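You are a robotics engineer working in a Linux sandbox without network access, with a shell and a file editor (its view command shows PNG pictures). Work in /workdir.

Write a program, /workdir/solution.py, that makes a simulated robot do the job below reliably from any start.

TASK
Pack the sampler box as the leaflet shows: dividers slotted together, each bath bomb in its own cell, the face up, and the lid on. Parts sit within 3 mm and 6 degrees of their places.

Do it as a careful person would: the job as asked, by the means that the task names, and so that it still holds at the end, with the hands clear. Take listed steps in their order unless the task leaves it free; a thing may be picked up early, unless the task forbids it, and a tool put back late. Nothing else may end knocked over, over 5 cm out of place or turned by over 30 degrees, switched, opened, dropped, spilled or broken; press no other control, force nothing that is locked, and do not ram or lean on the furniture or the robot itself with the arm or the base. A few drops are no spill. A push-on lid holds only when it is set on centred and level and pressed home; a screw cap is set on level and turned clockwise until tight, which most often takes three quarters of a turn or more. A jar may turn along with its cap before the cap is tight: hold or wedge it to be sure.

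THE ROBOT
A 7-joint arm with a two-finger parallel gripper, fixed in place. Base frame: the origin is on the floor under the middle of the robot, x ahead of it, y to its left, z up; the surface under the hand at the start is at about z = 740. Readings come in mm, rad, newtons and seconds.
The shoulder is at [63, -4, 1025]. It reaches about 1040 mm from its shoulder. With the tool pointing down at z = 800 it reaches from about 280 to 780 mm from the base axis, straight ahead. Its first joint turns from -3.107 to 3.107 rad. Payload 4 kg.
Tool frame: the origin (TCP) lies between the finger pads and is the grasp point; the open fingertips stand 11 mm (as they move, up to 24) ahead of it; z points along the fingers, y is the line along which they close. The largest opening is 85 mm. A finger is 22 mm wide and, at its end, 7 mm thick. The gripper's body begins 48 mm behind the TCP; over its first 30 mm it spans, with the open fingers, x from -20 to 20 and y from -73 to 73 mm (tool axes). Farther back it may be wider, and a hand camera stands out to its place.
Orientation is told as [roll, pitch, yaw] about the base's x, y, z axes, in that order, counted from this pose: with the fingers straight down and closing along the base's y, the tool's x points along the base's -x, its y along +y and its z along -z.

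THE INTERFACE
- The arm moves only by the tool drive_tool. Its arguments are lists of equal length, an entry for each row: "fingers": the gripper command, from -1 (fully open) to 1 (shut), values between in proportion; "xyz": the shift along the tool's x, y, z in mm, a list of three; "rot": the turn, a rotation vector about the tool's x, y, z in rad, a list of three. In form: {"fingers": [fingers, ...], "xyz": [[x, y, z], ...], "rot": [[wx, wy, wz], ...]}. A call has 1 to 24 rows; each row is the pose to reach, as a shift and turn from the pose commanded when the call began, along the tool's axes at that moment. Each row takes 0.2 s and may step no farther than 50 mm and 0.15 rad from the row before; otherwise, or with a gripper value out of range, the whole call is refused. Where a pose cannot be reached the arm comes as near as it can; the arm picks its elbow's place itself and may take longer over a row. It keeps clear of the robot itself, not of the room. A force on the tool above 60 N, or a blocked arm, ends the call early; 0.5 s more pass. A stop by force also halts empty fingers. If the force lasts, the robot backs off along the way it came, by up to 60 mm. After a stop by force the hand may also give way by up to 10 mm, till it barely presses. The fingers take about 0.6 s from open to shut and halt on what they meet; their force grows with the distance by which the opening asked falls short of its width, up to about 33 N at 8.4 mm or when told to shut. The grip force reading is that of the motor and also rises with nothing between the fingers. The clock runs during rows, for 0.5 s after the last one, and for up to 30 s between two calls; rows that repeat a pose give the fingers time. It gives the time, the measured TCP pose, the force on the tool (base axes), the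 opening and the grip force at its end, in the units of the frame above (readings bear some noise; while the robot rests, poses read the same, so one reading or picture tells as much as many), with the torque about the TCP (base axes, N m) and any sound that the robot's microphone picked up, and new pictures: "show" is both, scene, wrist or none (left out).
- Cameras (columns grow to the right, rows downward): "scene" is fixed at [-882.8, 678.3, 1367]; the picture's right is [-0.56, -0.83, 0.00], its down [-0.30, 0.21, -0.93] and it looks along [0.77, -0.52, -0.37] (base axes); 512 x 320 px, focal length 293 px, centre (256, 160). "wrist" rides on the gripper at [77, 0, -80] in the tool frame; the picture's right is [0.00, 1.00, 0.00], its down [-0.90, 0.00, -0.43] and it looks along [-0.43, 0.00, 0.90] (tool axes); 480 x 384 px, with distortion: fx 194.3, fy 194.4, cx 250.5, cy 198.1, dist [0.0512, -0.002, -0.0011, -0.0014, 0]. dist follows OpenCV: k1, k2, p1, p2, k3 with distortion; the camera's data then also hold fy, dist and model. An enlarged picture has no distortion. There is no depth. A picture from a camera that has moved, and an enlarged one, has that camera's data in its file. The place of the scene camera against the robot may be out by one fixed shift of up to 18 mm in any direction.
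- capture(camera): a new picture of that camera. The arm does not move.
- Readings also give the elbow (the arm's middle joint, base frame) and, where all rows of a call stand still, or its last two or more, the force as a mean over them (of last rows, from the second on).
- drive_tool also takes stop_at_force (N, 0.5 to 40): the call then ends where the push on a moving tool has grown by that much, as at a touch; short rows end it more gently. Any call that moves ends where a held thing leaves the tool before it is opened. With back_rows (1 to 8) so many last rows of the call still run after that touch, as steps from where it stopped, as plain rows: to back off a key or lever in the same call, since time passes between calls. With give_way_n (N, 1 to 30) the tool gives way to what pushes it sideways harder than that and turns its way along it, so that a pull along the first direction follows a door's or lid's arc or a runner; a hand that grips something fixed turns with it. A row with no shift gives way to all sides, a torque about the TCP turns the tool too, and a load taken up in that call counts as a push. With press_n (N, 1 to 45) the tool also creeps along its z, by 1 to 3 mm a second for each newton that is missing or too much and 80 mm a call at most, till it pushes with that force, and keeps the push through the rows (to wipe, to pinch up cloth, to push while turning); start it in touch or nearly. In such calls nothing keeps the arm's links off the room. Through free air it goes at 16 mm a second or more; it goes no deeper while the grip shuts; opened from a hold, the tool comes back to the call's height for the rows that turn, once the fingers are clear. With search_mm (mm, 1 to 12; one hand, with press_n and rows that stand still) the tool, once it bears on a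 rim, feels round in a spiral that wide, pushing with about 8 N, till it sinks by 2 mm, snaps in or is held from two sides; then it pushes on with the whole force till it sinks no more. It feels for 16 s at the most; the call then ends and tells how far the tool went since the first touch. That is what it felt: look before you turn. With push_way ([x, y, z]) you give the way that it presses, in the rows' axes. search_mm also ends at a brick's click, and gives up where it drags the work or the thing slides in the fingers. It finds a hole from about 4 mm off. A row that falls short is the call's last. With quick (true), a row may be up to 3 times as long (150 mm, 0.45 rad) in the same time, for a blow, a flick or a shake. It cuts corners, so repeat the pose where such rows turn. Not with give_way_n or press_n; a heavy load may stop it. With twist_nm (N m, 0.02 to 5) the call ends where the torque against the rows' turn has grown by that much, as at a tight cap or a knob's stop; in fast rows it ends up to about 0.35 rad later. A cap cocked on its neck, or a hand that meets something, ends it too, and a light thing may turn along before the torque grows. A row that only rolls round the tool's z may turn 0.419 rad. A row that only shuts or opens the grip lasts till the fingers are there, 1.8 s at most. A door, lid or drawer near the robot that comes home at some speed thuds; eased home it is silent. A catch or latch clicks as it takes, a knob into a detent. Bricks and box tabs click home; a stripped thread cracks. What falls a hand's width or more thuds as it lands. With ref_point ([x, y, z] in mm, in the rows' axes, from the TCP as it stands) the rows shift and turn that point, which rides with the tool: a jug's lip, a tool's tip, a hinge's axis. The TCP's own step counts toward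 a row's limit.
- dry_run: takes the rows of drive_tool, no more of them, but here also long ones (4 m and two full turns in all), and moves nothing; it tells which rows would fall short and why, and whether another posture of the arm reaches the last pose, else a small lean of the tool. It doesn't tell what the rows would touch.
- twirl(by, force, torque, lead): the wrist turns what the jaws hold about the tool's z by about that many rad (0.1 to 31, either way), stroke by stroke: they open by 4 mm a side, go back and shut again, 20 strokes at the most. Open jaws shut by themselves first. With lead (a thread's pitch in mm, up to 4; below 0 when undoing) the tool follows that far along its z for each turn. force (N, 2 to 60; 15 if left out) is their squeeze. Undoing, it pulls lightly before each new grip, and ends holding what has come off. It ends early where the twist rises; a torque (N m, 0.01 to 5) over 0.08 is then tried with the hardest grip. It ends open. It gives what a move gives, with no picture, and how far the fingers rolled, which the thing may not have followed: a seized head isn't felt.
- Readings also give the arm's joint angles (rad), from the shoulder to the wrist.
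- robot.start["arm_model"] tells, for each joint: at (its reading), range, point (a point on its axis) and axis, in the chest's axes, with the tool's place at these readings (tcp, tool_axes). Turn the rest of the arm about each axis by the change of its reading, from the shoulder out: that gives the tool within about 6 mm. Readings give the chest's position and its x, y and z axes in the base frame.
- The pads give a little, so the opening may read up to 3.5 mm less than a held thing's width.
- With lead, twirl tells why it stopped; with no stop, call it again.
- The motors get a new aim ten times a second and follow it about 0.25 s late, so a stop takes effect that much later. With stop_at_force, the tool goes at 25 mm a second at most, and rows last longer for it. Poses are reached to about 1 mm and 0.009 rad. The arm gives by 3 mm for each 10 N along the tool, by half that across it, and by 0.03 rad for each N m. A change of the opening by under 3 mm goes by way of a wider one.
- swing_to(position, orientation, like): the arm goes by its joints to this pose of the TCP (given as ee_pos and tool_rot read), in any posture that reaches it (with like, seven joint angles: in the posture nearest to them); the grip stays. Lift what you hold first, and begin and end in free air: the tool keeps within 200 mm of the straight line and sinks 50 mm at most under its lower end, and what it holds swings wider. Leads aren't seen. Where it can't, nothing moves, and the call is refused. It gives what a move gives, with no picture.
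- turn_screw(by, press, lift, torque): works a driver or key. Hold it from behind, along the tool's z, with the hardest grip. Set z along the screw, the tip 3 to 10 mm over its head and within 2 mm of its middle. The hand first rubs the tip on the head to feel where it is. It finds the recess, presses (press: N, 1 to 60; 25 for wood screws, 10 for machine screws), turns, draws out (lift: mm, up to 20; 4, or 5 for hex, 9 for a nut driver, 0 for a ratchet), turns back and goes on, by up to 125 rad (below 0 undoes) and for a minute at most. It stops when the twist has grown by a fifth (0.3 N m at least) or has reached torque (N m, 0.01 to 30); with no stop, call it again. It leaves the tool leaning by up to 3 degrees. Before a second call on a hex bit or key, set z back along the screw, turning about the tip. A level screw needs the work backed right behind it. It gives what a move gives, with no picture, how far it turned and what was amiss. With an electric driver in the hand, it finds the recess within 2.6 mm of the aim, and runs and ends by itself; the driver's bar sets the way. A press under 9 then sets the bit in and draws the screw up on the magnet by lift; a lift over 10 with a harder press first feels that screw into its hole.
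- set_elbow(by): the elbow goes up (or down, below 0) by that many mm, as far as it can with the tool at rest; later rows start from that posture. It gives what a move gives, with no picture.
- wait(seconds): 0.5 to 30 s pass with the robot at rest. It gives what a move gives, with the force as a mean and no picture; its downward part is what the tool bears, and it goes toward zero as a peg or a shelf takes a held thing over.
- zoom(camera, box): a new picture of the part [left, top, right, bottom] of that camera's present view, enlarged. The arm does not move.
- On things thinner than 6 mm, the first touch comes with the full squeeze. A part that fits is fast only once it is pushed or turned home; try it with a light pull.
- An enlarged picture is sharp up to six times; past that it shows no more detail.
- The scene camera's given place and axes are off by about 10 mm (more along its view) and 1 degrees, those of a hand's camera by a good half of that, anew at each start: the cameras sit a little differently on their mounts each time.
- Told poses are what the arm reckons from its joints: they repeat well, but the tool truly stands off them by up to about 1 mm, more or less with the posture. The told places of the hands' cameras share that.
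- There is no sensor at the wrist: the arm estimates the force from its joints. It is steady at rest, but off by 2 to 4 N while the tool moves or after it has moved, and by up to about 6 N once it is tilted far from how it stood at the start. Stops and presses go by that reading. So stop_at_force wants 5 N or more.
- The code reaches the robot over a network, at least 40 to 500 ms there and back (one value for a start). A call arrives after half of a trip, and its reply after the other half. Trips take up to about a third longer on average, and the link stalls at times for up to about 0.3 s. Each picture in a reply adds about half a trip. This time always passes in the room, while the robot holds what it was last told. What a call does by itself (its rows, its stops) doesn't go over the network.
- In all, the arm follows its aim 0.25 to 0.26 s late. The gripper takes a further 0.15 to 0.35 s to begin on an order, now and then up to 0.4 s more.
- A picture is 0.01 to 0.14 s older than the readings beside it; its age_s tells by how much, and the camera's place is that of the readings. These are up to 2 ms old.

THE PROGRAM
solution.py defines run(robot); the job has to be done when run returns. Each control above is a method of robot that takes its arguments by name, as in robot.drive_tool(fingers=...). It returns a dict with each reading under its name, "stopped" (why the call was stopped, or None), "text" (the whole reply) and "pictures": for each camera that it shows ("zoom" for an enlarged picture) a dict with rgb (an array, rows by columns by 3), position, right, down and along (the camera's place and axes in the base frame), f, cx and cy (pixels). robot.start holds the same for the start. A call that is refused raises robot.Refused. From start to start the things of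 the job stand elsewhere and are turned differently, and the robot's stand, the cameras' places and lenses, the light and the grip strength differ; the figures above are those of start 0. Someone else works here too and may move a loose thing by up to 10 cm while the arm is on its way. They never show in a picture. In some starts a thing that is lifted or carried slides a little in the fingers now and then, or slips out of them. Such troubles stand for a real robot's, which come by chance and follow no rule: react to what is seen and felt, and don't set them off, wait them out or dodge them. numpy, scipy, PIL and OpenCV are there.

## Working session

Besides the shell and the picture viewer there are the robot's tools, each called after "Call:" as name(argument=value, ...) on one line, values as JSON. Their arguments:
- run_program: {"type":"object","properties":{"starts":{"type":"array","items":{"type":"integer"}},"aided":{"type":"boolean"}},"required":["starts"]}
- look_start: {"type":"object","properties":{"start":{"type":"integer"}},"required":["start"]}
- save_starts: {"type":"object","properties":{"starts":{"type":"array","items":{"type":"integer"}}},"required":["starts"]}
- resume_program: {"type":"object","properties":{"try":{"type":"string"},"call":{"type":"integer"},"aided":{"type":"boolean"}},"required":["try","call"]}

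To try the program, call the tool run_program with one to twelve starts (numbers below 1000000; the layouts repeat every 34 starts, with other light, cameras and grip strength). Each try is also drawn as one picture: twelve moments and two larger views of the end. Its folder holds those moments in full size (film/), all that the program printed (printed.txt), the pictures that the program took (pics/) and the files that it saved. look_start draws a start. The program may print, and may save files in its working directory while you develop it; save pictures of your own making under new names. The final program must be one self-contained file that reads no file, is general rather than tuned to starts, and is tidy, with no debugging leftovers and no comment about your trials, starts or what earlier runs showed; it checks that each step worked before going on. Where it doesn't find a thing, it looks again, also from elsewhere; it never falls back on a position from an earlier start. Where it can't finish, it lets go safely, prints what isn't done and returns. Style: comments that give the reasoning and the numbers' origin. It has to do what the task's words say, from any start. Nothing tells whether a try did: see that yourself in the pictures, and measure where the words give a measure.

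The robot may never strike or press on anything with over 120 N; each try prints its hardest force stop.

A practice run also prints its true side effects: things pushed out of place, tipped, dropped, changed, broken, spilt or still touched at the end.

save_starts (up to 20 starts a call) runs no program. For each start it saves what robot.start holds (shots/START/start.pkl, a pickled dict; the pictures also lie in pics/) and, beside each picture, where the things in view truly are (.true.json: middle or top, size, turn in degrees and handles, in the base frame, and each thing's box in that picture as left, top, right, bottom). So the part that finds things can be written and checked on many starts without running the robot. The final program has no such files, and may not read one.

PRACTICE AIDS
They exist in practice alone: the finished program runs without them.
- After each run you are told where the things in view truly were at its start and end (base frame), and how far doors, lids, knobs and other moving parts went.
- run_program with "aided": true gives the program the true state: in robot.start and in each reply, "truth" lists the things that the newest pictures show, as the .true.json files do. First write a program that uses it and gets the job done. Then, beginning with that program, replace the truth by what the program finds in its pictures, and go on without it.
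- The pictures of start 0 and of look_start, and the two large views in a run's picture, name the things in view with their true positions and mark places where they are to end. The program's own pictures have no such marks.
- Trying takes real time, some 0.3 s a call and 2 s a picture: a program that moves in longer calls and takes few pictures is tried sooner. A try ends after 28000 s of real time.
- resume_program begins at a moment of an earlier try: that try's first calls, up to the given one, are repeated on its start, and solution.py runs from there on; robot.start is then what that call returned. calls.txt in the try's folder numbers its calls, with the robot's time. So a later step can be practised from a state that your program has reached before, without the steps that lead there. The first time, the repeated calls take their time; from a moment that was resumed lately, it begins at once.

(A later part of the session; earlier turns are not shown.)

```bash
cd /workdir; cat src/d_job.py
```

```text
# ---------------------------------------------------------------- the job

TRIES = 12   # for each part
TOUCH = 8    # N; the force reading is off by up to 4 N while the hand moves
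DETOUR = 18  # the cost of setting a bath bomb down on the way and taking it anew
NUDGES = 4   # in one try
TURNS = 9    # detours to stand one bath bomb up; from upside down it takes three

# How far a pose may be out along and about its own axes, before a fit.
ON_TABLE = (10, 10, 0.3, FIXED, FIXED, 0.1)  # its height is known
LOOSE = (10, 10, 10, 0.05, 0.05, 0.1)
IN_CELL = (5, 5, 0.3, FIXED, FIXED, FIXED)

# Survey poses: distance from the shoulder, azimuth and pitch (degrees).  Together they show
# all of the table that the arm reaches, and the leaflet from three sides.
SURVEY = ((430, 5, 18), (600, 25, 30), (430, 45, 18), (600, 65, 30), (430, 85, 18))


def standing(its_kind):
    """The doubt for a part that stands upright; a bath bomb's outline tells nothing of its turn."""
    return 10, 10, its_kind.rest[1], FIXED, FIXED, 0.1 if len(its_kind.yaws) > 1 else FIXED


def find_height(pictures, its_kind, pose):
    """In the box a bath bomb may lie on the floor, on the face or on the dividers; its size tells which."""
    picture = min(pictures, key=lambda picture: norm(picture.eye - pose[:3, 3]))
    ray = picture.eye - apply(pose, 18 * UP)
    return max((fit([picture], its_kind, shifted(pose, ray * height / ray[2]), standing(its_kind))
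                for height in (0, 17, DIVIDER + 2)), key=lambda result: result[1])[0]


class Scout:
    """Knows where everything is, gets about among it, and looks for what is not known."""

    def __init__(self, robot):
        self.eyes = Eyes()
        self.arm = Arm(robot, self.eyes)
        self.table = TABLE
        self.box = self.leaflet = None
        self.home = None      # where the box was first seen
        self.loose = []       # parts that are still to be packed
        self.packed = []      # parts in their places, posed in the box
        self.held = None      # posed in the tool's frame
        self.way_back = None  # where the hand was before it went in close
        self.failed = []      # poses of the hand that came to nothing
        self.tops = {}        # by colour, the marbling on top of a round bath bomb
        self.surveys = 0

    def space(self, gap, without=None, load=None):
        things = [self.leaflet, self.box, *self.loose]
        things += [Thing(spot.kind, self.box.pose @ spot.pose) for spot in self.packed]
        return Space(self.arm, self.table, [t for t in things if t and t is not without], gap, load)

    def distrust(self, poses):
        """A cost for poses like one that has failed, so that the next try is made otherwise."""
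        return sum(4 * np.exp(-(distance / 40) ** 2 - (angle / 0.5) ** 2)
                   for distance, angle in (apart(poses, old) for old in self.failed))

    def travel(self, goal):
        arm, self.way_back = self.arm, None
        self.failed.append(goal)  # till the hand is there
        space = self.space(max(arm.gap, arm.asked), load=self.held)
        if arm.wound_up:
            high = self.high_pose(480, arm.azimuth(arm.pose[:3, 3]), rad(15))
            with suppress(Short):
                arm.move(*space.route(arm.pose, high), step=28)
            if arm.pose[2, 3] > high[2, 3] - 50:
                arm.swing(high)
        arm.move(*space.route(arm.pose, goal), step=28 if self.held else 44)
        arm.raise_elbow()
        self.way_back = self.failed.pop()

    def high_pose(self, distance, azimuth, pitch):
        """A pose of the hand 390 above the table, well over the leaflet."""
        x, y, _ = apply(upright(self.arm.shoulder, azimuth), np.array([distance, 0, 0]))
        return hand_poses([x, y, TABLE + 390, azimuth, pitch, 0])[0]

    def views(self, point, distances):
        """Free hand poses that show a point clear of the fingers: poses, costs, lines of sight."""
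        choices = grid(every(15), rad([-12, 0, 10, 20, 30, 42, 55]), rad([-20, 0, 20]), rad([-8, -18]), distances)
        poses = hand_poses(np.c_[np.zeros((len(choices), 3)), choices[:, :3]])
        rays = poses[:, :3, 0] * np.sin(choices[:, 3:4]) + poses[:, :3, 2] * np.cos(choices[:, 3:4])
        eyes = point - rays * choices[:, 4:]
        poses = shifted(poses, eyes - poses[:, :3, :3] @ CAMERA)
        space = self.space(max(self.arm.gap, self.arm.asked), load=self.held)
        gaps = space.gaps(poses)
        good = (gaps[:, 0] > 12) & (gaps[:, 1:].min(1) > 15) & (-rays[:, 2] > 0.5)
        good &= ~self.eyes.hidden(eyes[:, None], point + ring(22, 0, 6)).any(1)
        if not good.any():
            raise Mishap('no place was found to look from')
        cost = 3 * np.arccos(-rays[:, 2]) + 2 * abs(choices[:, 2]) - choices[:, 3] + np.log(choices[:, 4])
        return poses[good], (cost + self.distrust(poses))[good], rays[good]

    def go_and_see(self, point, distance, like=None):
        """Brings the camera over a point, with the hand turned much as it is or is to be."""
        poses, cost, _ = self.views(point, [distance, 1.3 * distance])
        turn = apart(poses, self.arm.pose if like is None else like)[1]
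        self.travel(poses[np.argmin(cost + 0.5 * turn)])

    def survey(self):
        """Pictures of the whole table, each time from elsewhere."""
        turn = (0, -10, 10)[self.surveys % 3]
        self.surveys += 1
        if not self.held:
            self.arm.asked = 85.0  # the table's near side shows between the fingers
        poses = [self.high_pose(distance, rad(azimuth + turn), rad(pitch)) for distance, azimuth, pitch in SURVEY]
        if self.box:
            self.travel(poses[0])
        else:
            with suppress(Short):
                self.arm.move(shifted(self.arm.pose, (poses[0] - self.arm.pose)[2, 3] * UP))
            self.arm.swing(poses[0])
        pictures = []
        for pose in poses:
            self.arm.move(pose)
            pictures.append(self.arm.look())
        return pictures

    def workspace(self):
        """Middle and half width of the square that holds all that the arm can reach of the table."""
        return np.r_[self.arm.shoulder[:2] + [430, 380], self.table], 560

    def find_furniture(self, pictures):
        """The lid, and then the leaflet.  Gives the pictures with the lid erased: it looks like the leaflet's."""
        pictures = [Picture(self.eyes, picture.data, picture.hand, picture.gap) for picture in pictures]
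        middle, radius = self.workspace()
        self.loose, self.eyes.sheet = [], None
        for lid in self.notice(pictures, LID, middle, radius, 1):
            for picture in pictures:
                picture.erase(apply(lid.pose, LID.hull * [1.1, 1.1, 1]))
        # Picture by picture, since some show it from behind.
        matches = [scan([picture], LEAFLET, middle + [150, 150, 0], radius)[0] for picture in pictures]
        score, pose = max(matches, key=lambda match: match[0])
        if score > 0.55:
            showing = [picture for picture, match in zip(pictures, matches) if match[0] > 0.8 * score]
            self.leaflet = Thing(LEAFLET, fit(showing, LEAFLET, pose, ON_TABLE, (14, 10, 6, 4))[0])
        if self.leaflet:
            self.eyes.sheet = self.leaflet.pose @ SHEET
        return pictures

    def find_parts(self, pictures):
        middle, radius = self.workspace()
        for its_kind in (FACE, *ROUND.values()):
            self.notice(pictures, its_kind, middle, radius, 4)
        # The dividers' rack shares a pan with the lid.  Far from it, hoses look much like
        # them, and so does the print along the foot of the leaflet.
        for lid in [thing for thing in self.loose if thing.kind is LID]:
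            for its_kind in (TEAL, GOLD):
                found = self.notice(pictures, its_kind, lid.place, 300, 6)
                found = [thing for thing in found if not self.leaflet
                         or (abs(inv(self.leaflet.pose) @ thing.pose)[:2, 3] > [230, 135]).any()][:2]
                self.loose = [thing for thing in self.loose if thing.kind is not its_kind or thing in found]

    def notice(self, pictures, its_kind, middle, radius, count):
        """Scans for a kind of part and brings the list of loose parts up to date."""
        found = []
        for score, pose in scan(pictures, its_kind, np.r_[middle[:2], self.table + its_kind.rest[0]], radius, count):
            if score < its_kind.least:
                continue
            if its_kind.drops is not None and self.cell_of(pose) is not None:
                pose = find_height(pictures, its_kind, pose)
            if any(apart(pose, self.box.pose @ spot.pose)[0] < 20 for spot in self.packed if spot.kind is its_kind):
                continue
            same = [t for t in self.loose if t.kind is its_kind and norm((t.pose - pose)[:2, 3]) < 20]
            thing = same[0] if same else Thing(its_kind, pose)
            thing.pose, thing.score = pose, score
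            self.loose += [] if same else [thing]
            found.append(thing)
        return found

    def calibrate(self):
        """Finds the camera's true seat on the hand, and the table's height, from the empty box.

        Views from all sides tell a shift of the camera from a shift of the box, leaning
        views give the heights, near and far ones tell a turn of the camera from a shift.
        """
        poses, _, rays = self.views(self.box.place + FLOOR * UP, [215, 340])
        poses = poses[(rays[:, 2] < -np.cos(rad(27))) & (poses[:, 2, 2] < -np.cos(rad(36)))]
        chosen = [poses[np.argmax(poses[:, 2, 3])]]
        while len(chosen) < 7:
            nearest = np.min([np.dot([1, 200], apart(poses, pose)) for pose in chosen], 0)
            chosen.append(poses[nearest.argmax()])
        chosen.sort(key=lambda pose: wrap(yaw_of(pose) - self.arm.azimuth(self.box.place)))
        sights = []
        for pose in chosen:
            self.travel(pose)
            picture = self.arm.look(self.box.bounds(20))
            score, pose = scan([picture], BOX, self.box.place, 45)[0]
            pose, share = fit([picture], EMPTY_BOX, pose, LOOSE, (9, 6, 4, 2.5, 1.5, 1.5))
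            if share > 0.5:
                points, planes, contrast, _ = find_edges(picture, EMPTY_BOX, pose, 1.5)
                sights.append((picture.told, points, planes @ picture.camera[:3, :3], contrast))
                box = pose
        if len(sights) < 6:
            raise Mishap('the box is not where it was seen')

        def misses(x):
            pose, mount = upright(x[:3], x[3]), frame(x[4:7], x[7:])
            return np.concatenate([(apply(inv(told @ mount) @ pose, points) * planes).sum(1) * contrast
                                   for told, points, planes, contrast in sights])

        x = least_squares(misses, np.r_[box[:3, 3], yaw_of(box), np.zeros(6)], loss='soft_l1', f_scale=0.3,
                          x_scale=[1, 1, 1, 0.01, 1, 1, 1, 0.01, 0.01, 0.01]).x
        if np.percentile(abs(misses(x)), 80) > 1.0:
            raise Mishap('the box moved while it was measured')
        self.box.pose, self.table, self.eyes.mount = upright(x[:3], x[3]), x[2], frame(x[4:7], x[7:])

    def get_bearings(self):
        pictures = self.survey()
        # Most of what is bright in these pictures is the table.
        self.eyes.neutral = np.median(np.vstack([p.chroma[(p.light > 0.85) & ~p.fingers()] for p in pictures]), 0)
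        # Picture by picture: till the camera's seat is known, they may disagree by more than a dot's width.
        score, pose = max((scan([picture], BOX, *self.workspace())[0] for picture in self.find_furniture(pictures)),
                          key=lambda match: match[0])
        if score < 0.5:
            raise Mishap('the box was not found')
        self.box = Thing(BOX, pose)
        self.home = self.box.place if self.home is None else self.home
        self.calibrate()
        if norm(self.home - self.box.place) < 25:  # no more than the survey's own error
            self.home = self.box.place
        self.find_parts(self.find_furniture(pictures))

    def measure_box(self, picture):
        """Follows the box by its rim; tells whether it is still about where it was.

        Shoved by over 4, it still fits on two walls of four; then the fit is begun from all around.
        """
        def fit_from(shift):
            return fit([picture], BOX, self.box.pose @ frame(shift), ON_TABLE, (4, 2.5, 1.5, 1.5))

        pose, share = fit_from((0, 0, 0))
        if share < 0.85:
            pose, share = max(map(fit_from, grid([0, -6, 6], [0, -6, 6], [0])), key=lambda result: result[1])
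        if share < 0.68:
            return False
        self.box.pose = upright((*pose[:2, 3], self.table), yaw_of(pose))
        return True

    def look_in_box(self, like=None):
        """A near picture of the box, which is searched for if it has been moved."""
        for distance in (215, 330, 420):
            self.go_and_see(self.box.place + 20 * UP, distance, like)
            picture = self.arm.look(self.box.bounds(10) if distance < 300 else None)
            if self.measure_box(picture) and distance < 300:
                return picture
            score, pose = scan([picture], BOX, self.box.place, 140)[0]
            if score > 0.35:
                # The box looks the same after half a turn: keep to the side that was begun.
                yaw = yaw_of(self.box.pose)
                pose = upright(pose[:3, 3], yaw + wrap(yaw_of(pose) - yaw, np.pi))
                self.box.pose = fit([picture], BOX, pose, ON_TABLE, (9, 6, 4, 2.5))[0]
                self.go_and_see(self.box.place + 20 * UP, 215, like)
                picture = self.arm.look(self.box.bounds(10))
                if self.measure_box(picture):
                    return picture
        raise Mishap('the box was not found again')

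    def search(self, its_kind, place):
        """Looks around a place; someone may have moved a part by 100, or it may have rolled.

        Tells whether a part was found that was not known.
        """
        count = len(self.loose)
        self.go_and_see(np.r_[place[:2], self.table + 20], 300)
        self.notice([self.arm.look()], its_kind, place, 170, 4)
        return len(self.loose) > count

    def look_all_over(self):
        pictures = self.find_furniture(self.survey())
        self.find_parts(pictures + [self.look_in_box()])

    def cell_of(self, pose):
        """The cell of the box that a pose lies in, or None."""
        place = (inv(self.box.pose) @ pose)[:2, 3]
        return np.round(place / CELL).astype(int) if abs(place).max() < WALL else None

    def sunk(self, thing):
        """Whether it is a bath bomb on the box's floor.  On top of another, it would be 15 or more higher."""
        return (thing.kind.drops is not None and self.cell_of(thing.pose) is not None
                and thing.place[2] < self.table + FLOOR + 9)

    def trouble(self, thing):
        """For choosing among like parts: a sure match first, and then the one at the handiest distance."""
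        if self.cell_of(thing.pose) is not None:
            return -1
        hidden = self.eyes.hidden(thing.place + 400 * UP, thing.place + ring(40, 0, 6)).any()
        unsure = max(1.4 * thing.kind.least - thing.score, 0)
        return abs(norm((thing.place - self.arm.shoulder)[:2]) - 500) + 400 * hidden + 1e4 * unsure

    def find_roll(self, thing):
        """Finds how a round bath bomb has rolled, from the ends at which its top may be.

        Those of one colour are marbled alike.  The first that is seen upright shows what a top looks like.
        """
        colour, middle = thing.kind.colour, thing.place + 17 * UP
        pictures = [self.arm.look(thing.bounds(0))]
        depth, axis = find_belt(pictures[0], middle)
        if colour in self.tops:
            match, top = find_top(pictures[0], colour, middle, self.tops[colour])
            ends = [top] if match > 0.88 else [end for end in (axis, -axis) if end[2] < np.cos(rad(48))]
        else:
            ends = [UP] if depth < 0.6 else [UP, axis, -axis]  # the marbling may mimic a crease
        # Tipped by less than 15 degrees, it drops back onto its flat.
        rolls = [np.zeros(3) if end[2] > np.cos(rad(15))
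                 else unit(np.cross(UP, end)) @ thing.pose[:3, :3] * np.arccos(end[2]) for end in ends]
        thing.roll = rolls[0]
        if thing.roll.any():  # its outline is smaller, so it is nearer than it seemed
            thing.pose = fit(pictures, thing.shape, thing.pose, standing(thing.kind))[0]
        if (len(rolls) > 1 or thing.roll.any()) and not self.sunk(thing):
            # Seen along the belt, the outline shows its height, and at which end the flat is.
            poses, cost, rays = self.views(middle, [150, 190])
            self.travel(poses[np.argmin(cost + 15 * abs(rays @ ends[-1]) - 5 * norm(rays[:, :2], axis=1))])
            pictures.append(self.arm.look(thing.bounds(6)))
            options = []
            for thing.roll in rolls:
                pose, share = fit(pictures, thing.shape, thing.pose, standing(thing.kind))
                options.append((share - 0.05 * thing.roll.any(), pose, thing.roll))
            _, thing.pose, thing.roll = max(options, key=lambda option: option[0])
        if colour not in self.tops and not thing.roll.any():
            self.tops[colour] = marbling(pictures[0], colour, middle, np.eye(3)[None])
```

```bash
cd /workdir; cat src/e_pack.py
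```

```text
class Packer(Scout):
    """Moves the parts.  A spot is a part as it is to lie, posed in the box."""

    def __init__(self, robot):
        super().__init__(robot)
        self.troubles = (Mishap, robot.Refused, ValueError)  # a fit to a useless picture may have no solution
        self.vacated = []    # parts as they stood when they were taken: places known to bear them
        self.held_gap = 0.0  # the opening when the held part was last measured
        self.tries, self.detours, self.nudges = Counter(), Counter(), Counter()  # by spot
        self.errors = {}     # by spot, as last seen; 1 is what is allowed

    # ------------------------------------------------------------ choosing a grip

    def rate_takes(self, thing, hands):
        """Hand poses for taking a part, fitted into its cell if it lies in one, and their costs."""
        its_kind, cell = thing.kind, self.cell_of(thing.pose)
        if not self.sunk(thing):
            space = self.space(its_kind.opening, thing)
            return hands, space.cost(hands, (-35 * hands[:, :3, 2], its_kind.lift * UP))
        # Fingers that come down beside their aim shove the bath bomb over, or take it off centre.
        shifts, play = into_cell(inv(self.box.pose) @ hands, cell, its_kind.width + 2.8, np.arange(0, 2.1, 0.5), 0)
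        shifts = shifts @ self.box.pose[:3, :3].T
        aside = abs(shifts @ hands[:, :3, :3])
        cost = np.where((play > -0.3) & (aside[..., :2] < [7, 3.5]).all(2), aside @ [0.3, 1, 2], np.inf)
        hands = shifted(hands, shifts[np.arange(len(hands)), cost.argmin(1)])
        return hands, cost.min(1) + self.space(its_kind.width, thing).cost(hands, (25 * UP, 50 * UP))

    def rate_puts(self, spot, hands, without=None):
        """Hand poses for putting a part in its spot, fitted into its cell if it has one, and their costs."""
        its_kind, extra = spot.kind, 0
        release = max(its_kind.release, self.arm.gap) if self.held else its_kind.release
        if its_kind.drops is not None:
            cell = np.round(spot.place[:2] / CELL)
            shifts, play = into_cell(inv(self.box.pose) @ hands, cell, release, its_kind.drops, 1.2)
            # The scatter of a landing grows with the fall; a shift is an error from the outset.
            cost = (0.6 * (shifts[..., 2] - its_kind.drops[0]) + 2 * (shifts[..., :2] ** 2).sum(2)
                    + np.where(play > 0.5, 4 / np.maximum(play, 0.5), np.inf))
            hands = shifted(hands, shifts[np.arange(len(hands)), cost.argmin(1)] @ self.box.pose[:3, :3].T)
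            extra = cost.min(1)
        return hands, extra + self.space(release, without).cost(hands, (25 * UP, 50 * UP))

    def as_taken(self, thing):
        """The pose from which the hand brings a part upright.

        It undoes a roll by 62 degrees at a time, the angle between a ball's resting
        places, and only where it has room to lean: not in a cell.
        """
        if not thing.roll.any() or self.cell_of(thing.pose) is not None:
            return thing.pose
        return thing.pose @ rolling(unit(thing.roll) * min(norm(thing.roll), rad(62)))

    def plan(self, thing, spot, picture=None):
        """The best grip on a part: the hand's pose (None if there is none), and whether it serves at the spot."""
        its_kind, best = thing.kind, (np.inf, None, False)
        turning = misfit(its_kind, its_kind.headings - its_kind.headings[:, None])
        may_rest = its_kind in ROUND.values() and not thing.handy and self.resting_places(its_kind)
        for lean in sorted(its_kind.leans, key=norm):
            if 6 * norm(lean) > best[0]:
                break
            hands = grips(its_kind, lean)
            takes, cost = self.rate_takes(thing, self.as_taken(thing) @ hands)
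            cost += 6 * np.maximum(norm(lean), np.arccos(-takes[:, 2, 2].clip(-1, 1))) + self.distrust(takes)
            cost += 12 * abs(lean[1])  # leaning sideways, one fingertip rides on a ball's belt
            if picture and its_kind is FACE:
                cost += self.clutter(picture, takes)
            if thing.roll.any():
                direct = np.full(len(hands), np.inf)
                detour = self.space(its_kind.opening, thing).cost(thing.pose @ hands, [35 * UP]).min()
            else:
                direct = (self.rate_puts(spot, self.box.pose @ spot.pose @ hands, thing)[1] + turning).min(1)
                detour = DETOUR if may_rest else np.inf
            cost += np.minimum(direct, detour)
            if cost.min() < best[0]:
                best = cost.min(), takes[cost.argmin()], direct[cost.argmin()] < detour
        return best[1:]

    def clutter(self, picture, takes):
        """Cost of edges under the fingertips: the face is held below the height of a pan's rim."""
        feet = grid([-11, -5, 0, 5, 11], [25, 28, 31, 34, 37], [tip_ahead(FACE.width)])
        feet = np.array([[apply(take, feet * [1, side, 1]) for side in (1, -1)] for take in takes])
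        light = np.nan_to_num(picture.read('light', feet), nan=1.0)
        return 15 * np.ptp(light, axis=2).max(1)

    def hands_at(self, pose):
        """The hand's poses with the held part at a pose, turned every way; and what each turn costs."""
        turns = self.held.kind.headings
        hands = np.array([pose @ upright((0, 0, 0), turn) @ inv(self.held.pose) for turn in turns])
        return hands, misfit(self.held.kind, turns)

    def aim(self, spot):
        """The best pose of the hand for letting the held part go at its spot."""
        hands, turning = self.hands_at(self.box.pose @ spot.pose)
        hands, cost = self.rate_puts(spot, hands)
        if np.min(cost + turning) == np.inf:
            raise NoRoom('as it is held, the hand finds no room at its place')
        return hands[np.argmin(cost + turning)]

    def resting_places(self, its_kind):
        """Where such a part can be set down: where one like it stood, and nothing stands now."""
        return [old for old in self.vacated if old.kind.hold == its_kind.hold
                and all(norm(old.place - thing.place) > 30 for thing in self.loose)]

    # ------------------------------------------------------------ taking a part

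    def examine(self, thing, spot):
        """Measures a loose part from near by; gives the picture, or None if the part is not there."""
        its_kind, thing.roll = thing.kind, np.zeros(3)
        thing.score = 0  # till it is seen anew, others of its kind come first
        self.go_and_see(thing.place + 18 * UP, 170 + 0.5 * abs(its_kind.hull).max(), self.plan(thing, spot)[0])
        picture = self.arm.look(thing.bounds(22))
        if thing in self.notice([picture], its_kind, thing.place, 24, 2):
            thing.pose, share = fit([picture], its_kind, thing.pose, standing(its_kind))
            if share > 0.5:
                self.find_turn(thing, spot, picture)
                if self.sunk(thing):  # however it has rolled, its middle is then within 1 of the same height
                    thing.pose[2, 3] = self.table + FLOOR
                    thing.pose = fit([picture], thing.shape, thing.pose, IN_CELL)[0]
                return picture
        self.loose.remove(thing)
        self.search(its_kind, thing.place)
        return None

    def find_turn(self, thing, spot, picture):
        """Adds what a bath bomb's outline does not tell: how it is turned."""
        if thing.kind is FACE:
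            pose = turn_face(picture, thing.pose)
            if pose is None:
                raise Mishap('its face does not show')
            thing.pose = pose
        elif thing.kind in ROUND.values():
            thing.pose = upright(thing.place, yaw_of(self.box.pose))  # so that grips line up with the cells
            if self.detours[spot] < TURNS:
                self.find_roll(thing)

    def find(self, spot):
        """A loose part for a spot, and a near picture of it."""
        for surveyed in (False, True):
            for _ in range(4):
                things = [thing for thing in self.loose if thing.kind is spot.kind]
                if not things:
                    break
                thing = min(things, key=self.trouble)
                picture = self.examine(thing, spot)
                if picture:
                    return thing, picture
            if not surveyed:
                self.look_all_over()
        raise Mishap('it was not found')

    def pick(self, thing, spot, picture):
        """Takes a part and lifts it; tells whether the grip serves at the spot."""
        arm, its_kind = self.arm, thing.kind
        take, direct = self.plan(thing, spot, picture)
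        if take is None:
            thing.score = 0  # another of its kind, if there is one, is tried next
            raise NoRoom('the hand finds no room for it')
        in_box, in_cell = self.cell_of(thing.pose) is not None, self.sunk(thing)
        back = UP if in_cell else -take[:3, 2]
        opening = arm.asked = its_kind.width + 2.8 if in_cell else its_kind.opening
        self.travel(shifted(take, 35 * back))
        self.failed.append(take)  # till the part is lifted
        # A last look: it shows that the part is still there, and its height by parallax.
        second = arm.look(thing.bounds(10))
        pose, share = fit([picture, second], thing.shape, thing.pose, standing(its_kind), (4, 2.5, 1.5, 1.5))
        if share < (0.55 if its_kind in ROUND.values() and self.tries[spot] == 1 else 0.3):
            raise Mishap('it does not lie as it was seen')
        if not in_cell:
            # For a surer hold, a ball is taken lower on each new try, and by its middle if it is not bound for a cell.
            lower = 0.7 * min(self.tries[spot] - 1, 2) * (its_kind in ROUND.values()) if direct else 4
            take = pose @ inv(thing.pose) @ take @ frame(lower * UP)
        thing.pose = pose
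        arm.move(shifted(take, 25 * back), take, step=5, touch=TOUCH)
        if apart(arm.pose, take)[0] > 2.5:
            raise Bump('the fingers met something on the way to it')
        arm.grip(its_kind.squeeze)
        for _ in range(3):
            if its_kind not in ROUND.values() or not arm.holding or arm.gap > its_kind.width - 1:
                break
            # Held where it is this narrow, it is squeezed out of the fingers.  The hand
            # rides up on it meanwhile, which accounts for a third of the narrowness.
            lower = min(0.67 * (its_kind.width - arm.gap) / TAPER, 2.5)
            arm.grip(opening)
            arm.step(lower * take[:3, 2])
            arm.grip(its_kind.squeeze)
        if not arm.holding or abs(arm.gap - its_kind.width) > 6:
            arm.grip(opening)
            raise Mishap('the fingers missed it')
        self.loose.remove(thing)
        self.vacated += [] if in_box else [thing]
        self.held, self.held_gap = Thing(its_kind, inv(arm.pose) @ self.as_taken(thing)), arm.gap
        self.held.pose[1, 3] -= apply(self.held.pose, its_kind.hold[0] * UP)[1]  # the fingers centre it
        self.way_back, take, arm.carrying = None, arm.pose, True
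        arm.move(shifted(take, (its_kind.entry if in_box else its_kind.lift) * UP), step=8)
        if its_kind in ROUND.values() and not in_box and arm.gap < its_kind.width - 1.6:
            # It would not stay in the fingers for the whole way.
            arm.move(shifted(take, (self.held_gap - arm.gap) / TAPER * UP), step=4, touch=TOUCH)
            self.let_go(thing.pose, opening)
            raise Mishap('it slid in the fingers')
        self.failed.pop()
        return direct

    def measure_held(self, picture):
        """Finds how the part sits in the fingers: it may have slid along the pads."""
        held, hand = self.held, self.arm.pose
        if held.kind in ROUND.values():
            # The camera looks at it aslant and mixes up x and z.  The opening does not.
            held.pose[2, 3] += (self.held_gap - self.arm.gap) / TAPER
            self.held_gap = self.arm.gap
        pose, share = fit([picture], held.kind, hand @ held.pose, held.kind.play, axes=hand[:3, :3])
        if share < 0.3:
            raise Mishap('it is not seen in the fingers')
        held.pose = inv(hand) @ pose

    # ------------------------------------------------------------ putting it down

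    def let_go(self, pose, *openings):
        """Opens the fingers and lifts them off; gives the part, which is taken to come to rest at the pose."""
        thing, self.held = Thing(self.held.kind, pose), None
        self.loose.append(thing)
        for opening in openings:
            self.arm.grip(opening)
        self.arm.move(shifted(self.arm.pose, 35 * UP), step=8)
        return thing

    def set_aside(self):
        """Sets the held part down where the hand can come at it upright."""
        its_kind, options = self.held.kind, []
        space = self.space(its_kind.opening)
        for old in self.resting_places(its_kind):
            hands, turning = self.hands_at(old.pose)
            again = space.cost(old.pose @ grips(its_kind, np.zeros(2)), [35 * UP]).min()
            # Where a ball had rolled to, it may have leant on something.
            cost = space.cost(hands, [35 * UP]) + turning + min(again, 100) + 5 * old.roll.any()
            options.append((cost.min(), hands[cost.argmin()]))
        cost, goal = min(options, key=lambda option: option[0], default=(np.inf, None))
        if cost == np.inf:
            raise Mishap('no place was found to set it down')
        self.travel(shifted(goal, (its_kind.lift + 10) * UP))
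        self.arm.move(shifted(goal, (1.5 if its_kind in ROUND.values() else -1) * UP), step=4, touch=TOUCH)
        if self.arm.pose[2, 3] - goal[2, 3] > 6:
            raise Bump('something is in the way where it was to be set down')
        self.let_go(goal @ self.held.pose, its_kind.opening).handy = True

    def level(self):
        """A divider that met something has pivoted in the fingers: stands it across a corner of the rim."""
        corners = [self.hands_at(self.box.pose @ upright((0, 0, 0), turn) @ upright((40, 40, RIM), -np.pi / 4))[0]
                   for turn in every(90)]
        hands = np.vstack(corners)
        goal = hands[self.space(self.arm.gap).cost(hands, [25 * UP]).argmin()]
        self.travel(shifted(goal, 25 * UP))
        self.arm.move(shifted(goal, -8 * UP), step=2, touch=2.5 * TOUCH)
        self.held.pose = inv(shifted(goal, (self.arm.pose[2, 3] - goal[2, 3]) * UP)) @ goal @ self.held.pose
        self.arm.move(self.way_back, step=8)

    def put(self, spot):
        """Brings the held part to its spot and lets it go; gives it."""
        arm, its_kind = self.arm, spot.kind
        # A teal divider is measured over the box's middle, where its end is clear of the teal guides.
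        aside = self.box.pose[:3, :3] @ (spot.place * [0, -1, 0]) * (its_kind is TEAL)
        self.travel(shifted(self.aim(spot), aside + (its_kind.entry + 16) * UP))
        picture = arm.look()
        self.measure_held(picture)
        if its_kind is not LID and not self.measure_box(picture):
            self.look_in_box()
            raise Mishap('the box had been moved')
        goal = self.aim(spot)
        path = [shifted(goal, height * UP) for height in (its_kind.entry, 7.5)]
        if its_kind in ROUND.values():
            # The fingers' spines pass the rim with 1.5 more to spare.
            inward = self.box.pose[:3, :3] @ (spot.place * [-1.5, -1.5, 0] / CELL)
            path = [shifted(pose, inward) for pose in path] + path[1:]
        if apart(arm.pose, goal)[1] > 0.2:  # as it now sits in the fingers, another heading is better
            self.travel(path[0])
        arm.move(path[0], step=10)
        self.way_back = path[0]
        # What rests on something is pushed 3 further, which the arm's give turns into 10 N at most.
        arm.move(*path[1:], shifted(goal, (-3 if its_kind.drops is None else 0) * UP), step=3, touch=TOUCH)
        if arm.pose[2, 3] - goal[2, 3] > 4:
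            raise Mishap('it does not go in')
        if its_kind is LID and not arm.move(shifted(goal, -14 * UP), step=1.5, touch=1.5 * TOUCH):
            raise Mishap('the box was not felt under it')
        # Open wide enough to drop a ball, the fingers may jam in its cell and would lift the box.
        openings = (arm.gap + 4, arm.gap + 0.8) if its_kind in ROUND.values() else (its_kind.release,)
        return self.let_go(self.box.pose @ spot.pose, *openings)

    def press(self, spot):
        """Presses a divider home with shut fingers; tells how high it stands above its place."""
        arm = self.arm
        goal = arm.pose
        top = apply(self.box.pose @ spot.pose, DIVIDER * UP)
        goal[:3, 3] = top - tip_ahead(0) * goal[:3, 2] + 11 * abs(goal[2, 0]) * UP
        arm.grip(0)
        arm.move(shifted(goal, 6 * UP), shifted(goal, -4 * UP), step=2, touch=TOUCH)
        height = arm.pose[2, 3] - goal[2, 3]
        arm.move(shifted(arm.pose, 20 * UP), step=10)
        return height

    def plan_nudge(self, thing, way):
        """The opening, and the hand's pose on top of a bath bomb, for dragging it that way in its cell."""
        its_kind, cell, options = thing.kind, self.cell_of(thing.pose), []
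        height, radius = its_kind.dome
        for opening in its_kind.spreads:
            hold = height, np.sqrt(radius ** 2 - opening ** 2 / 4)
            hands = thing.pose @ np.vstack([grips(its_kind, lean, hold) for lean in its_kind.leans if norm(lean) < 0.5])
            # The rear fingertip pushes best about 32 degrees down from the top.
            angle = np.arcsin(opening / 2 / radius) + hands[:, :3, 2] @ unit(way)
            # Across the line between the fingertips a ball only rocks, so that line has to point the way.
            cost = (8 * abs(angle - rad(32)) + 2 * abs(hands[:, :3, 0] @ way)
                    + 8 * np.arccos(-hands[:, 2, 2].clip(-1, 1)))
            for ends in (shifted(hands, way), hands):
                shifts, play = into_cell(inv(self.box.pose) @ ends, cell, opening, np.zeros(1), 3)
                cost += np.where(play[:, 0] > 0, 2 * norm(shifts[:, 0], axis=1), np.inf)
            starts = shifted(hands, shifts[:, 0] @ self.box.pose[:3, :3].T)
            cost += self.space(opening, thing).cost(starts, [25 * UP])
            options.append((cost.min(), opening, hands[cost.argmin()], starts[cost.argmin()]))
        cost, opening, hand, start = min(options, key=lambda option: option[0])
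        if cost == np.inf:
            raise NoRoom('the hand finds no room to nudge it')
        return opening, hand, start

    def nudge(self, thing, spot, slack):
        """Sets both fingertips on top of a bath bomb in its cell, and drags it toward its place.

        slack: how much further than it the hand is to shift and turn.  Gives the hand's shift and turn.
        """
        arm, place = self.arm, self.box.pose @ spot.pose
        way = (place[:3, 3] - thing.place) * [1, 1, 0]
        way = unit(way) * min(norm(way) + min(slack[0], 1.5 * norm(way)), 6)  # a cell has no room for more
        turn = wrap(yaw_of(place) - yaw_of(thing.pose), np.pi) * (spot.kind is FACE)
        turn = np.clip(turn + np.clip(turn, -slack[1], slack[1]), -0.45, 0.45)
        arm.asked, hand, start = self.plan_nudge(thing, way)
        self.travel(shifted(start, 25 * UP))
        arm.move(shifted(start, 5 * UP), shifted(start, -6 * UP), step=2, touch=6)
        arm.step(-spot.kind.bite * UP)
        goal = upright(thing.place + way, yaw_of(thing.pose) + turn) @ inv(thing.pose) @ hand
        goal[2, 3] = arm.pose[2, 3]
        arm.drag(goal)
        arm.step(4 * UP, 10 * UP, 25 * UP)
        return way, turn

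    def box_astray(self):
        """The way back for a box that was moved from its first place, or stands at the edge of reach; or None."""
        out = (self.home - self.arm.shoulder) * [1, 1, 0]
        way = (self.home - self.box.place) * [1, 1, 0] - 20 * unit(out) * (norm(out) > 660)
        return way if norm(way) > 10 else None

    def slide_box(self, way):
        """Pinches the top 8 mm of a wall like a divider, above the contents, and slides the box."""
        arm = self.arm
        wall = upright((0, WALL + 1.5, RIM - 8 - TEAL.hold[0]))
        hands = np.vstack([self.box.pose @ upright((0, 0, 0), turn) @ wall @ grips(TEAL, np.zeros(2))
                           for turn in every(90)])
        cost = self.space(TEAL.release).cost(hands, [25 * UP]) + self.space(TEAL.release).cost(
            shifted(hands, way + 25 * UP), [])
        if cost.min() == np.inf:
            raise Mishap('the hand finds no room at the box')
        arm.asked, take = TEAL.release, hands[cost.argmin()]
        self.travel(shifted(take, 25 * UP))
        if arm.move(take, step=3, touch=TOUCH):
            raise Mishap('the fingers met something on the way to the wall')
        arm.grip(0)
        self.way_back = None
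        if arm.holding:
            arm.move(shifted(take, way), step=4, touch=2 * TOUCH)
            self.box.pose = shifted(self.box.pose, (arm.pose - take)[:3, 3] * [1, 1, 0])
        arm.grip(TEAL.release)
        arm.move(shifted(arm.pose, 25 * UP), step=8)
        self.look_in_box()

    # ------------------------------------------------------------ checking and trying again

    def locate(self, spot):
        """From where the hand is: the pose of the part at a spot (None if it is not there), and the picture."""
        its_kind, place = spot.kind, self.box.pose @ spot.pose
        doubt = (LOOSE if its_kind is LID else IN_CELL if its_kind.drops is not None
                 else (0.5, 5, 1.5, FIXED, FIXED, 0.05))
        picture = self.arm.look(Thing(its_kind, place).bounds(12))
        pose, share = fit([picture], its_kind, place, doubt, (8, 6, 4, 2.5, 1.5))
        return pose if share > 0.4 else None, picture

    def error(self, spot, pose):
        """How far a part is off its spot, as a share of the 3 mm and 6 degrees that are allowed."""
        off = inv(self.box.pose @ spot.pose) @ pose
        if spot.kind is LID:
            # Level and this low, it can only be around the box, which it may have shoved a little.
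            return 0 if abs(off[2, 3]) < 3 and tilt_of(off) < rad(2.5) and norm(off[:2, 3]) < 10 else np.inf
        return max(norm(off[:2, 3]) / 3, abs(wrap(yaw_of(off), np.pi)) / rad(6))

    def check(self, thing, spot):
        """Books a part as packed once it is seen to lie well; a bath bomb is nudged till it does."""
        slack, way, turn = (0.5, rad(3)), None, 0
        for nudges in range(NUDGES + 1):
            if spot.kind is LID:
                self.go_and_see(self.box.place + 50 * UP, 230)
            else:
                self.look_in_box()
            pose, picture = self.locate(spot)
            if pose is None:
                raise Mishap('it is not in its place')
            before, thing.pose = thing.pose, pose
            self.find_turn(thing, spot, picture)
            if thing.roll.any():
                raise Mishap('it has rolled over')
            if nudges:
                # It rocks or slips before it follows.  By as much as it fell behind, the hand goes further.
                slack = np.clip([(before[:3, 3] + way - thing.place) @ unit(way),
                                 wrap(yaw_of(before) + turn - yaw_of(thing.pose)) * np.sign(turn)], 0, [3, rad(7)])
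            # The pictures are good to 0.15 of what is allowed.  The more nudges fail, the less is asked.
            self.errors[spot] = self.error(spot, thing.pose)
            if self.errors[spot] < (0.85 if spot.kind.drops is None else 0.6 + 0.03 * self.nudges[spot]):
                self.loose.remove(thing)
                self.packed.append(spot)
                return
            if spot.kind.drops is None or nudges == NUDGES:
                raise Mishap('it lies off its place')
            self.nudges[spot] += 1
            way, turn = self.nudge(thing, spot, slack)

    def look_over_contents(self):
        """Before the lid hides them: tells whether the bath bombs still lie well, and books the others as loose."""
        self.look_in_box()
        count = len(self.packed)
        for spot in [spot for spot in self.packed if spot.kind.drops is not None]:
            pose, picture = self.locate(spot)
            thing = Thing(spot.kind, self.box.pose @ spot.pose if pose is None else pose)
            if pose is not None:
                self.find_turn(thing, spot, picture)
            if pose is None or thing.roll.any() or self.error(spot, thing.pose) > max(0.8, self.errors[spot] + 0.15):
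                self.packed.remove(spot)
                self.loose.append(thing)
                self.tries[spot] = 0
        return len(self.packed) == count

    def pack(self, spot):
        """One try at one part."""
        self.tries[spot] += 1
        if spot.kind is LID and self.tries[spot] <= 3 and not self.held and not self.look_over_contents():
            return
        shoves = 2
        while not self.held:
            thing, picture = self.find(spot)
            if self.sunk(thing):
                middle = Thing(spot.kind, upright((*self.cell_of(thing.pose) * CELL, FLOOR)))
                at_home = norm(middle.place - spot.place) < 1 and not thing.roll.any()
                if at_home and (self.tries[spot] % 3 or spot.kind is FACE):  # every third try takes a ball out instead
                    return self.check(thing, spot)
                if shoves and apart(thing.pose, self.box.pose @ middle.pose)[0] > 5:  # no room for a finger beside it
                    shoves -= 1
                    with suppress(NoRoom):
                        self.nudge(thing, middle, (3, 0))
                        continue
            if not self.pick(thing, spot, picture):
                self.detours[spot] += 1
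                self.set_aside()
        thing = self.put(spot)
        if spot.kind in (TEAL, GOLD) and self.press(spot) > 2.5:
            raise Mishap('it stands too high')
        self.check(thing, spot)

    def recover(self, trouble, tries):
        """Gets the hand clear after a mishap, and finds out anew what may have been wrong."""
        arm, lost = self.arm, None
        if self.held and not arm.holding:
            lost, self.held, arm.carrying = Thing(self.held.kind, arm.pose @ self.held.pose), None, False
        if self.way_back is not None:
            arm.move(self.way_back, step=10)
        if lost:
            if not self.search(lost.kind, lost.place):
                self.look_all_over()
        elif isinstance(trouble, NoRoom) and self.box_astray() is not None:
            if self.held:
                self.set_aside()
            self.look_in_box()
            if self.box_astray() is not None:
                self.slide_box(self.box_astray())
        elif self.held and self.held.kind in (TEAL, GOLD):
            self.level()
        elif self.held and (self.held.kind is LID or tries % 2 == 0):
            self.set_aside()
            self.look_in_box()
        elif not self.held and self.tries and (isinstance(trouble, Bump) or tries % 3 == 0):
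            self.look_all_over()

    def attempt(self, name, action, *arguments):
        """Does something till it works; tells whether it did."""
        for tries in range(1, TRIES + 1):
            try:
                action(*arguments)
                return True
            except self.troubles as trouble:
                print(f'{name}: {trouble}')
                try:
                    self.recover(trouble, tries)
                except self.troubles as further:
                    print(f'{name}: {further}')
        return False

    def next_spot(self):
        """Of the first step that is not done, the part that is the least trouble to get."""
        def trouble(spot):
            return min((self.trouble(thing) for thing in self.loose if thing.kind is spot.kind), default=1e4)

        for step in STEPS:
            spots = [spot for spot in step if spot not in self.packed]
            if spots:
                return min(spots, key=trouble)
        return None

    def lay_down(self):
        """Lowers the held part till something bears it, and lets it go."""
        arm = self.arm
        arm.move(shifted(arm.pose, (self.table - arm.pose[2, 3]) * UP), step=5, touch=TOUCH)
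        self.let_go(arm.pose @ self.held.pose, self.held.kind.release)

    def finish(self):
        while self.next_spot():
            spot = self.next_spot()
            if not self.attempt(spot.kind.name, self.pack, spot):
                break
        for put_down in (self.set_aside, self.lay_down):
            try:
                if self.held:
                    put_down()
            except self.troubles as trouble:
                print(f'letting go: {trouble}')
        missing = [spot.kind.name for step in STEPS for spot in step if spot not in self.packed]
        missing += [f'{spot.kind.name} (lies off its place)' for spot in self.packed if self.errors[spot] > 1]
        missing += [f'{spot.kind.name} (may lie on its side)' for spot in self.packed if self.detours[spot] >= TURNS]
        print('Not done: ' + ', '.join(missing) if missing else 'The box is packed.')


def run(robot):
    packer = Packer(robot)
    if packer.attempt('getting the bearings', packer.get_bearings):
        packer.finish()
    else:
        print('Not done: nothing is packed.')
```

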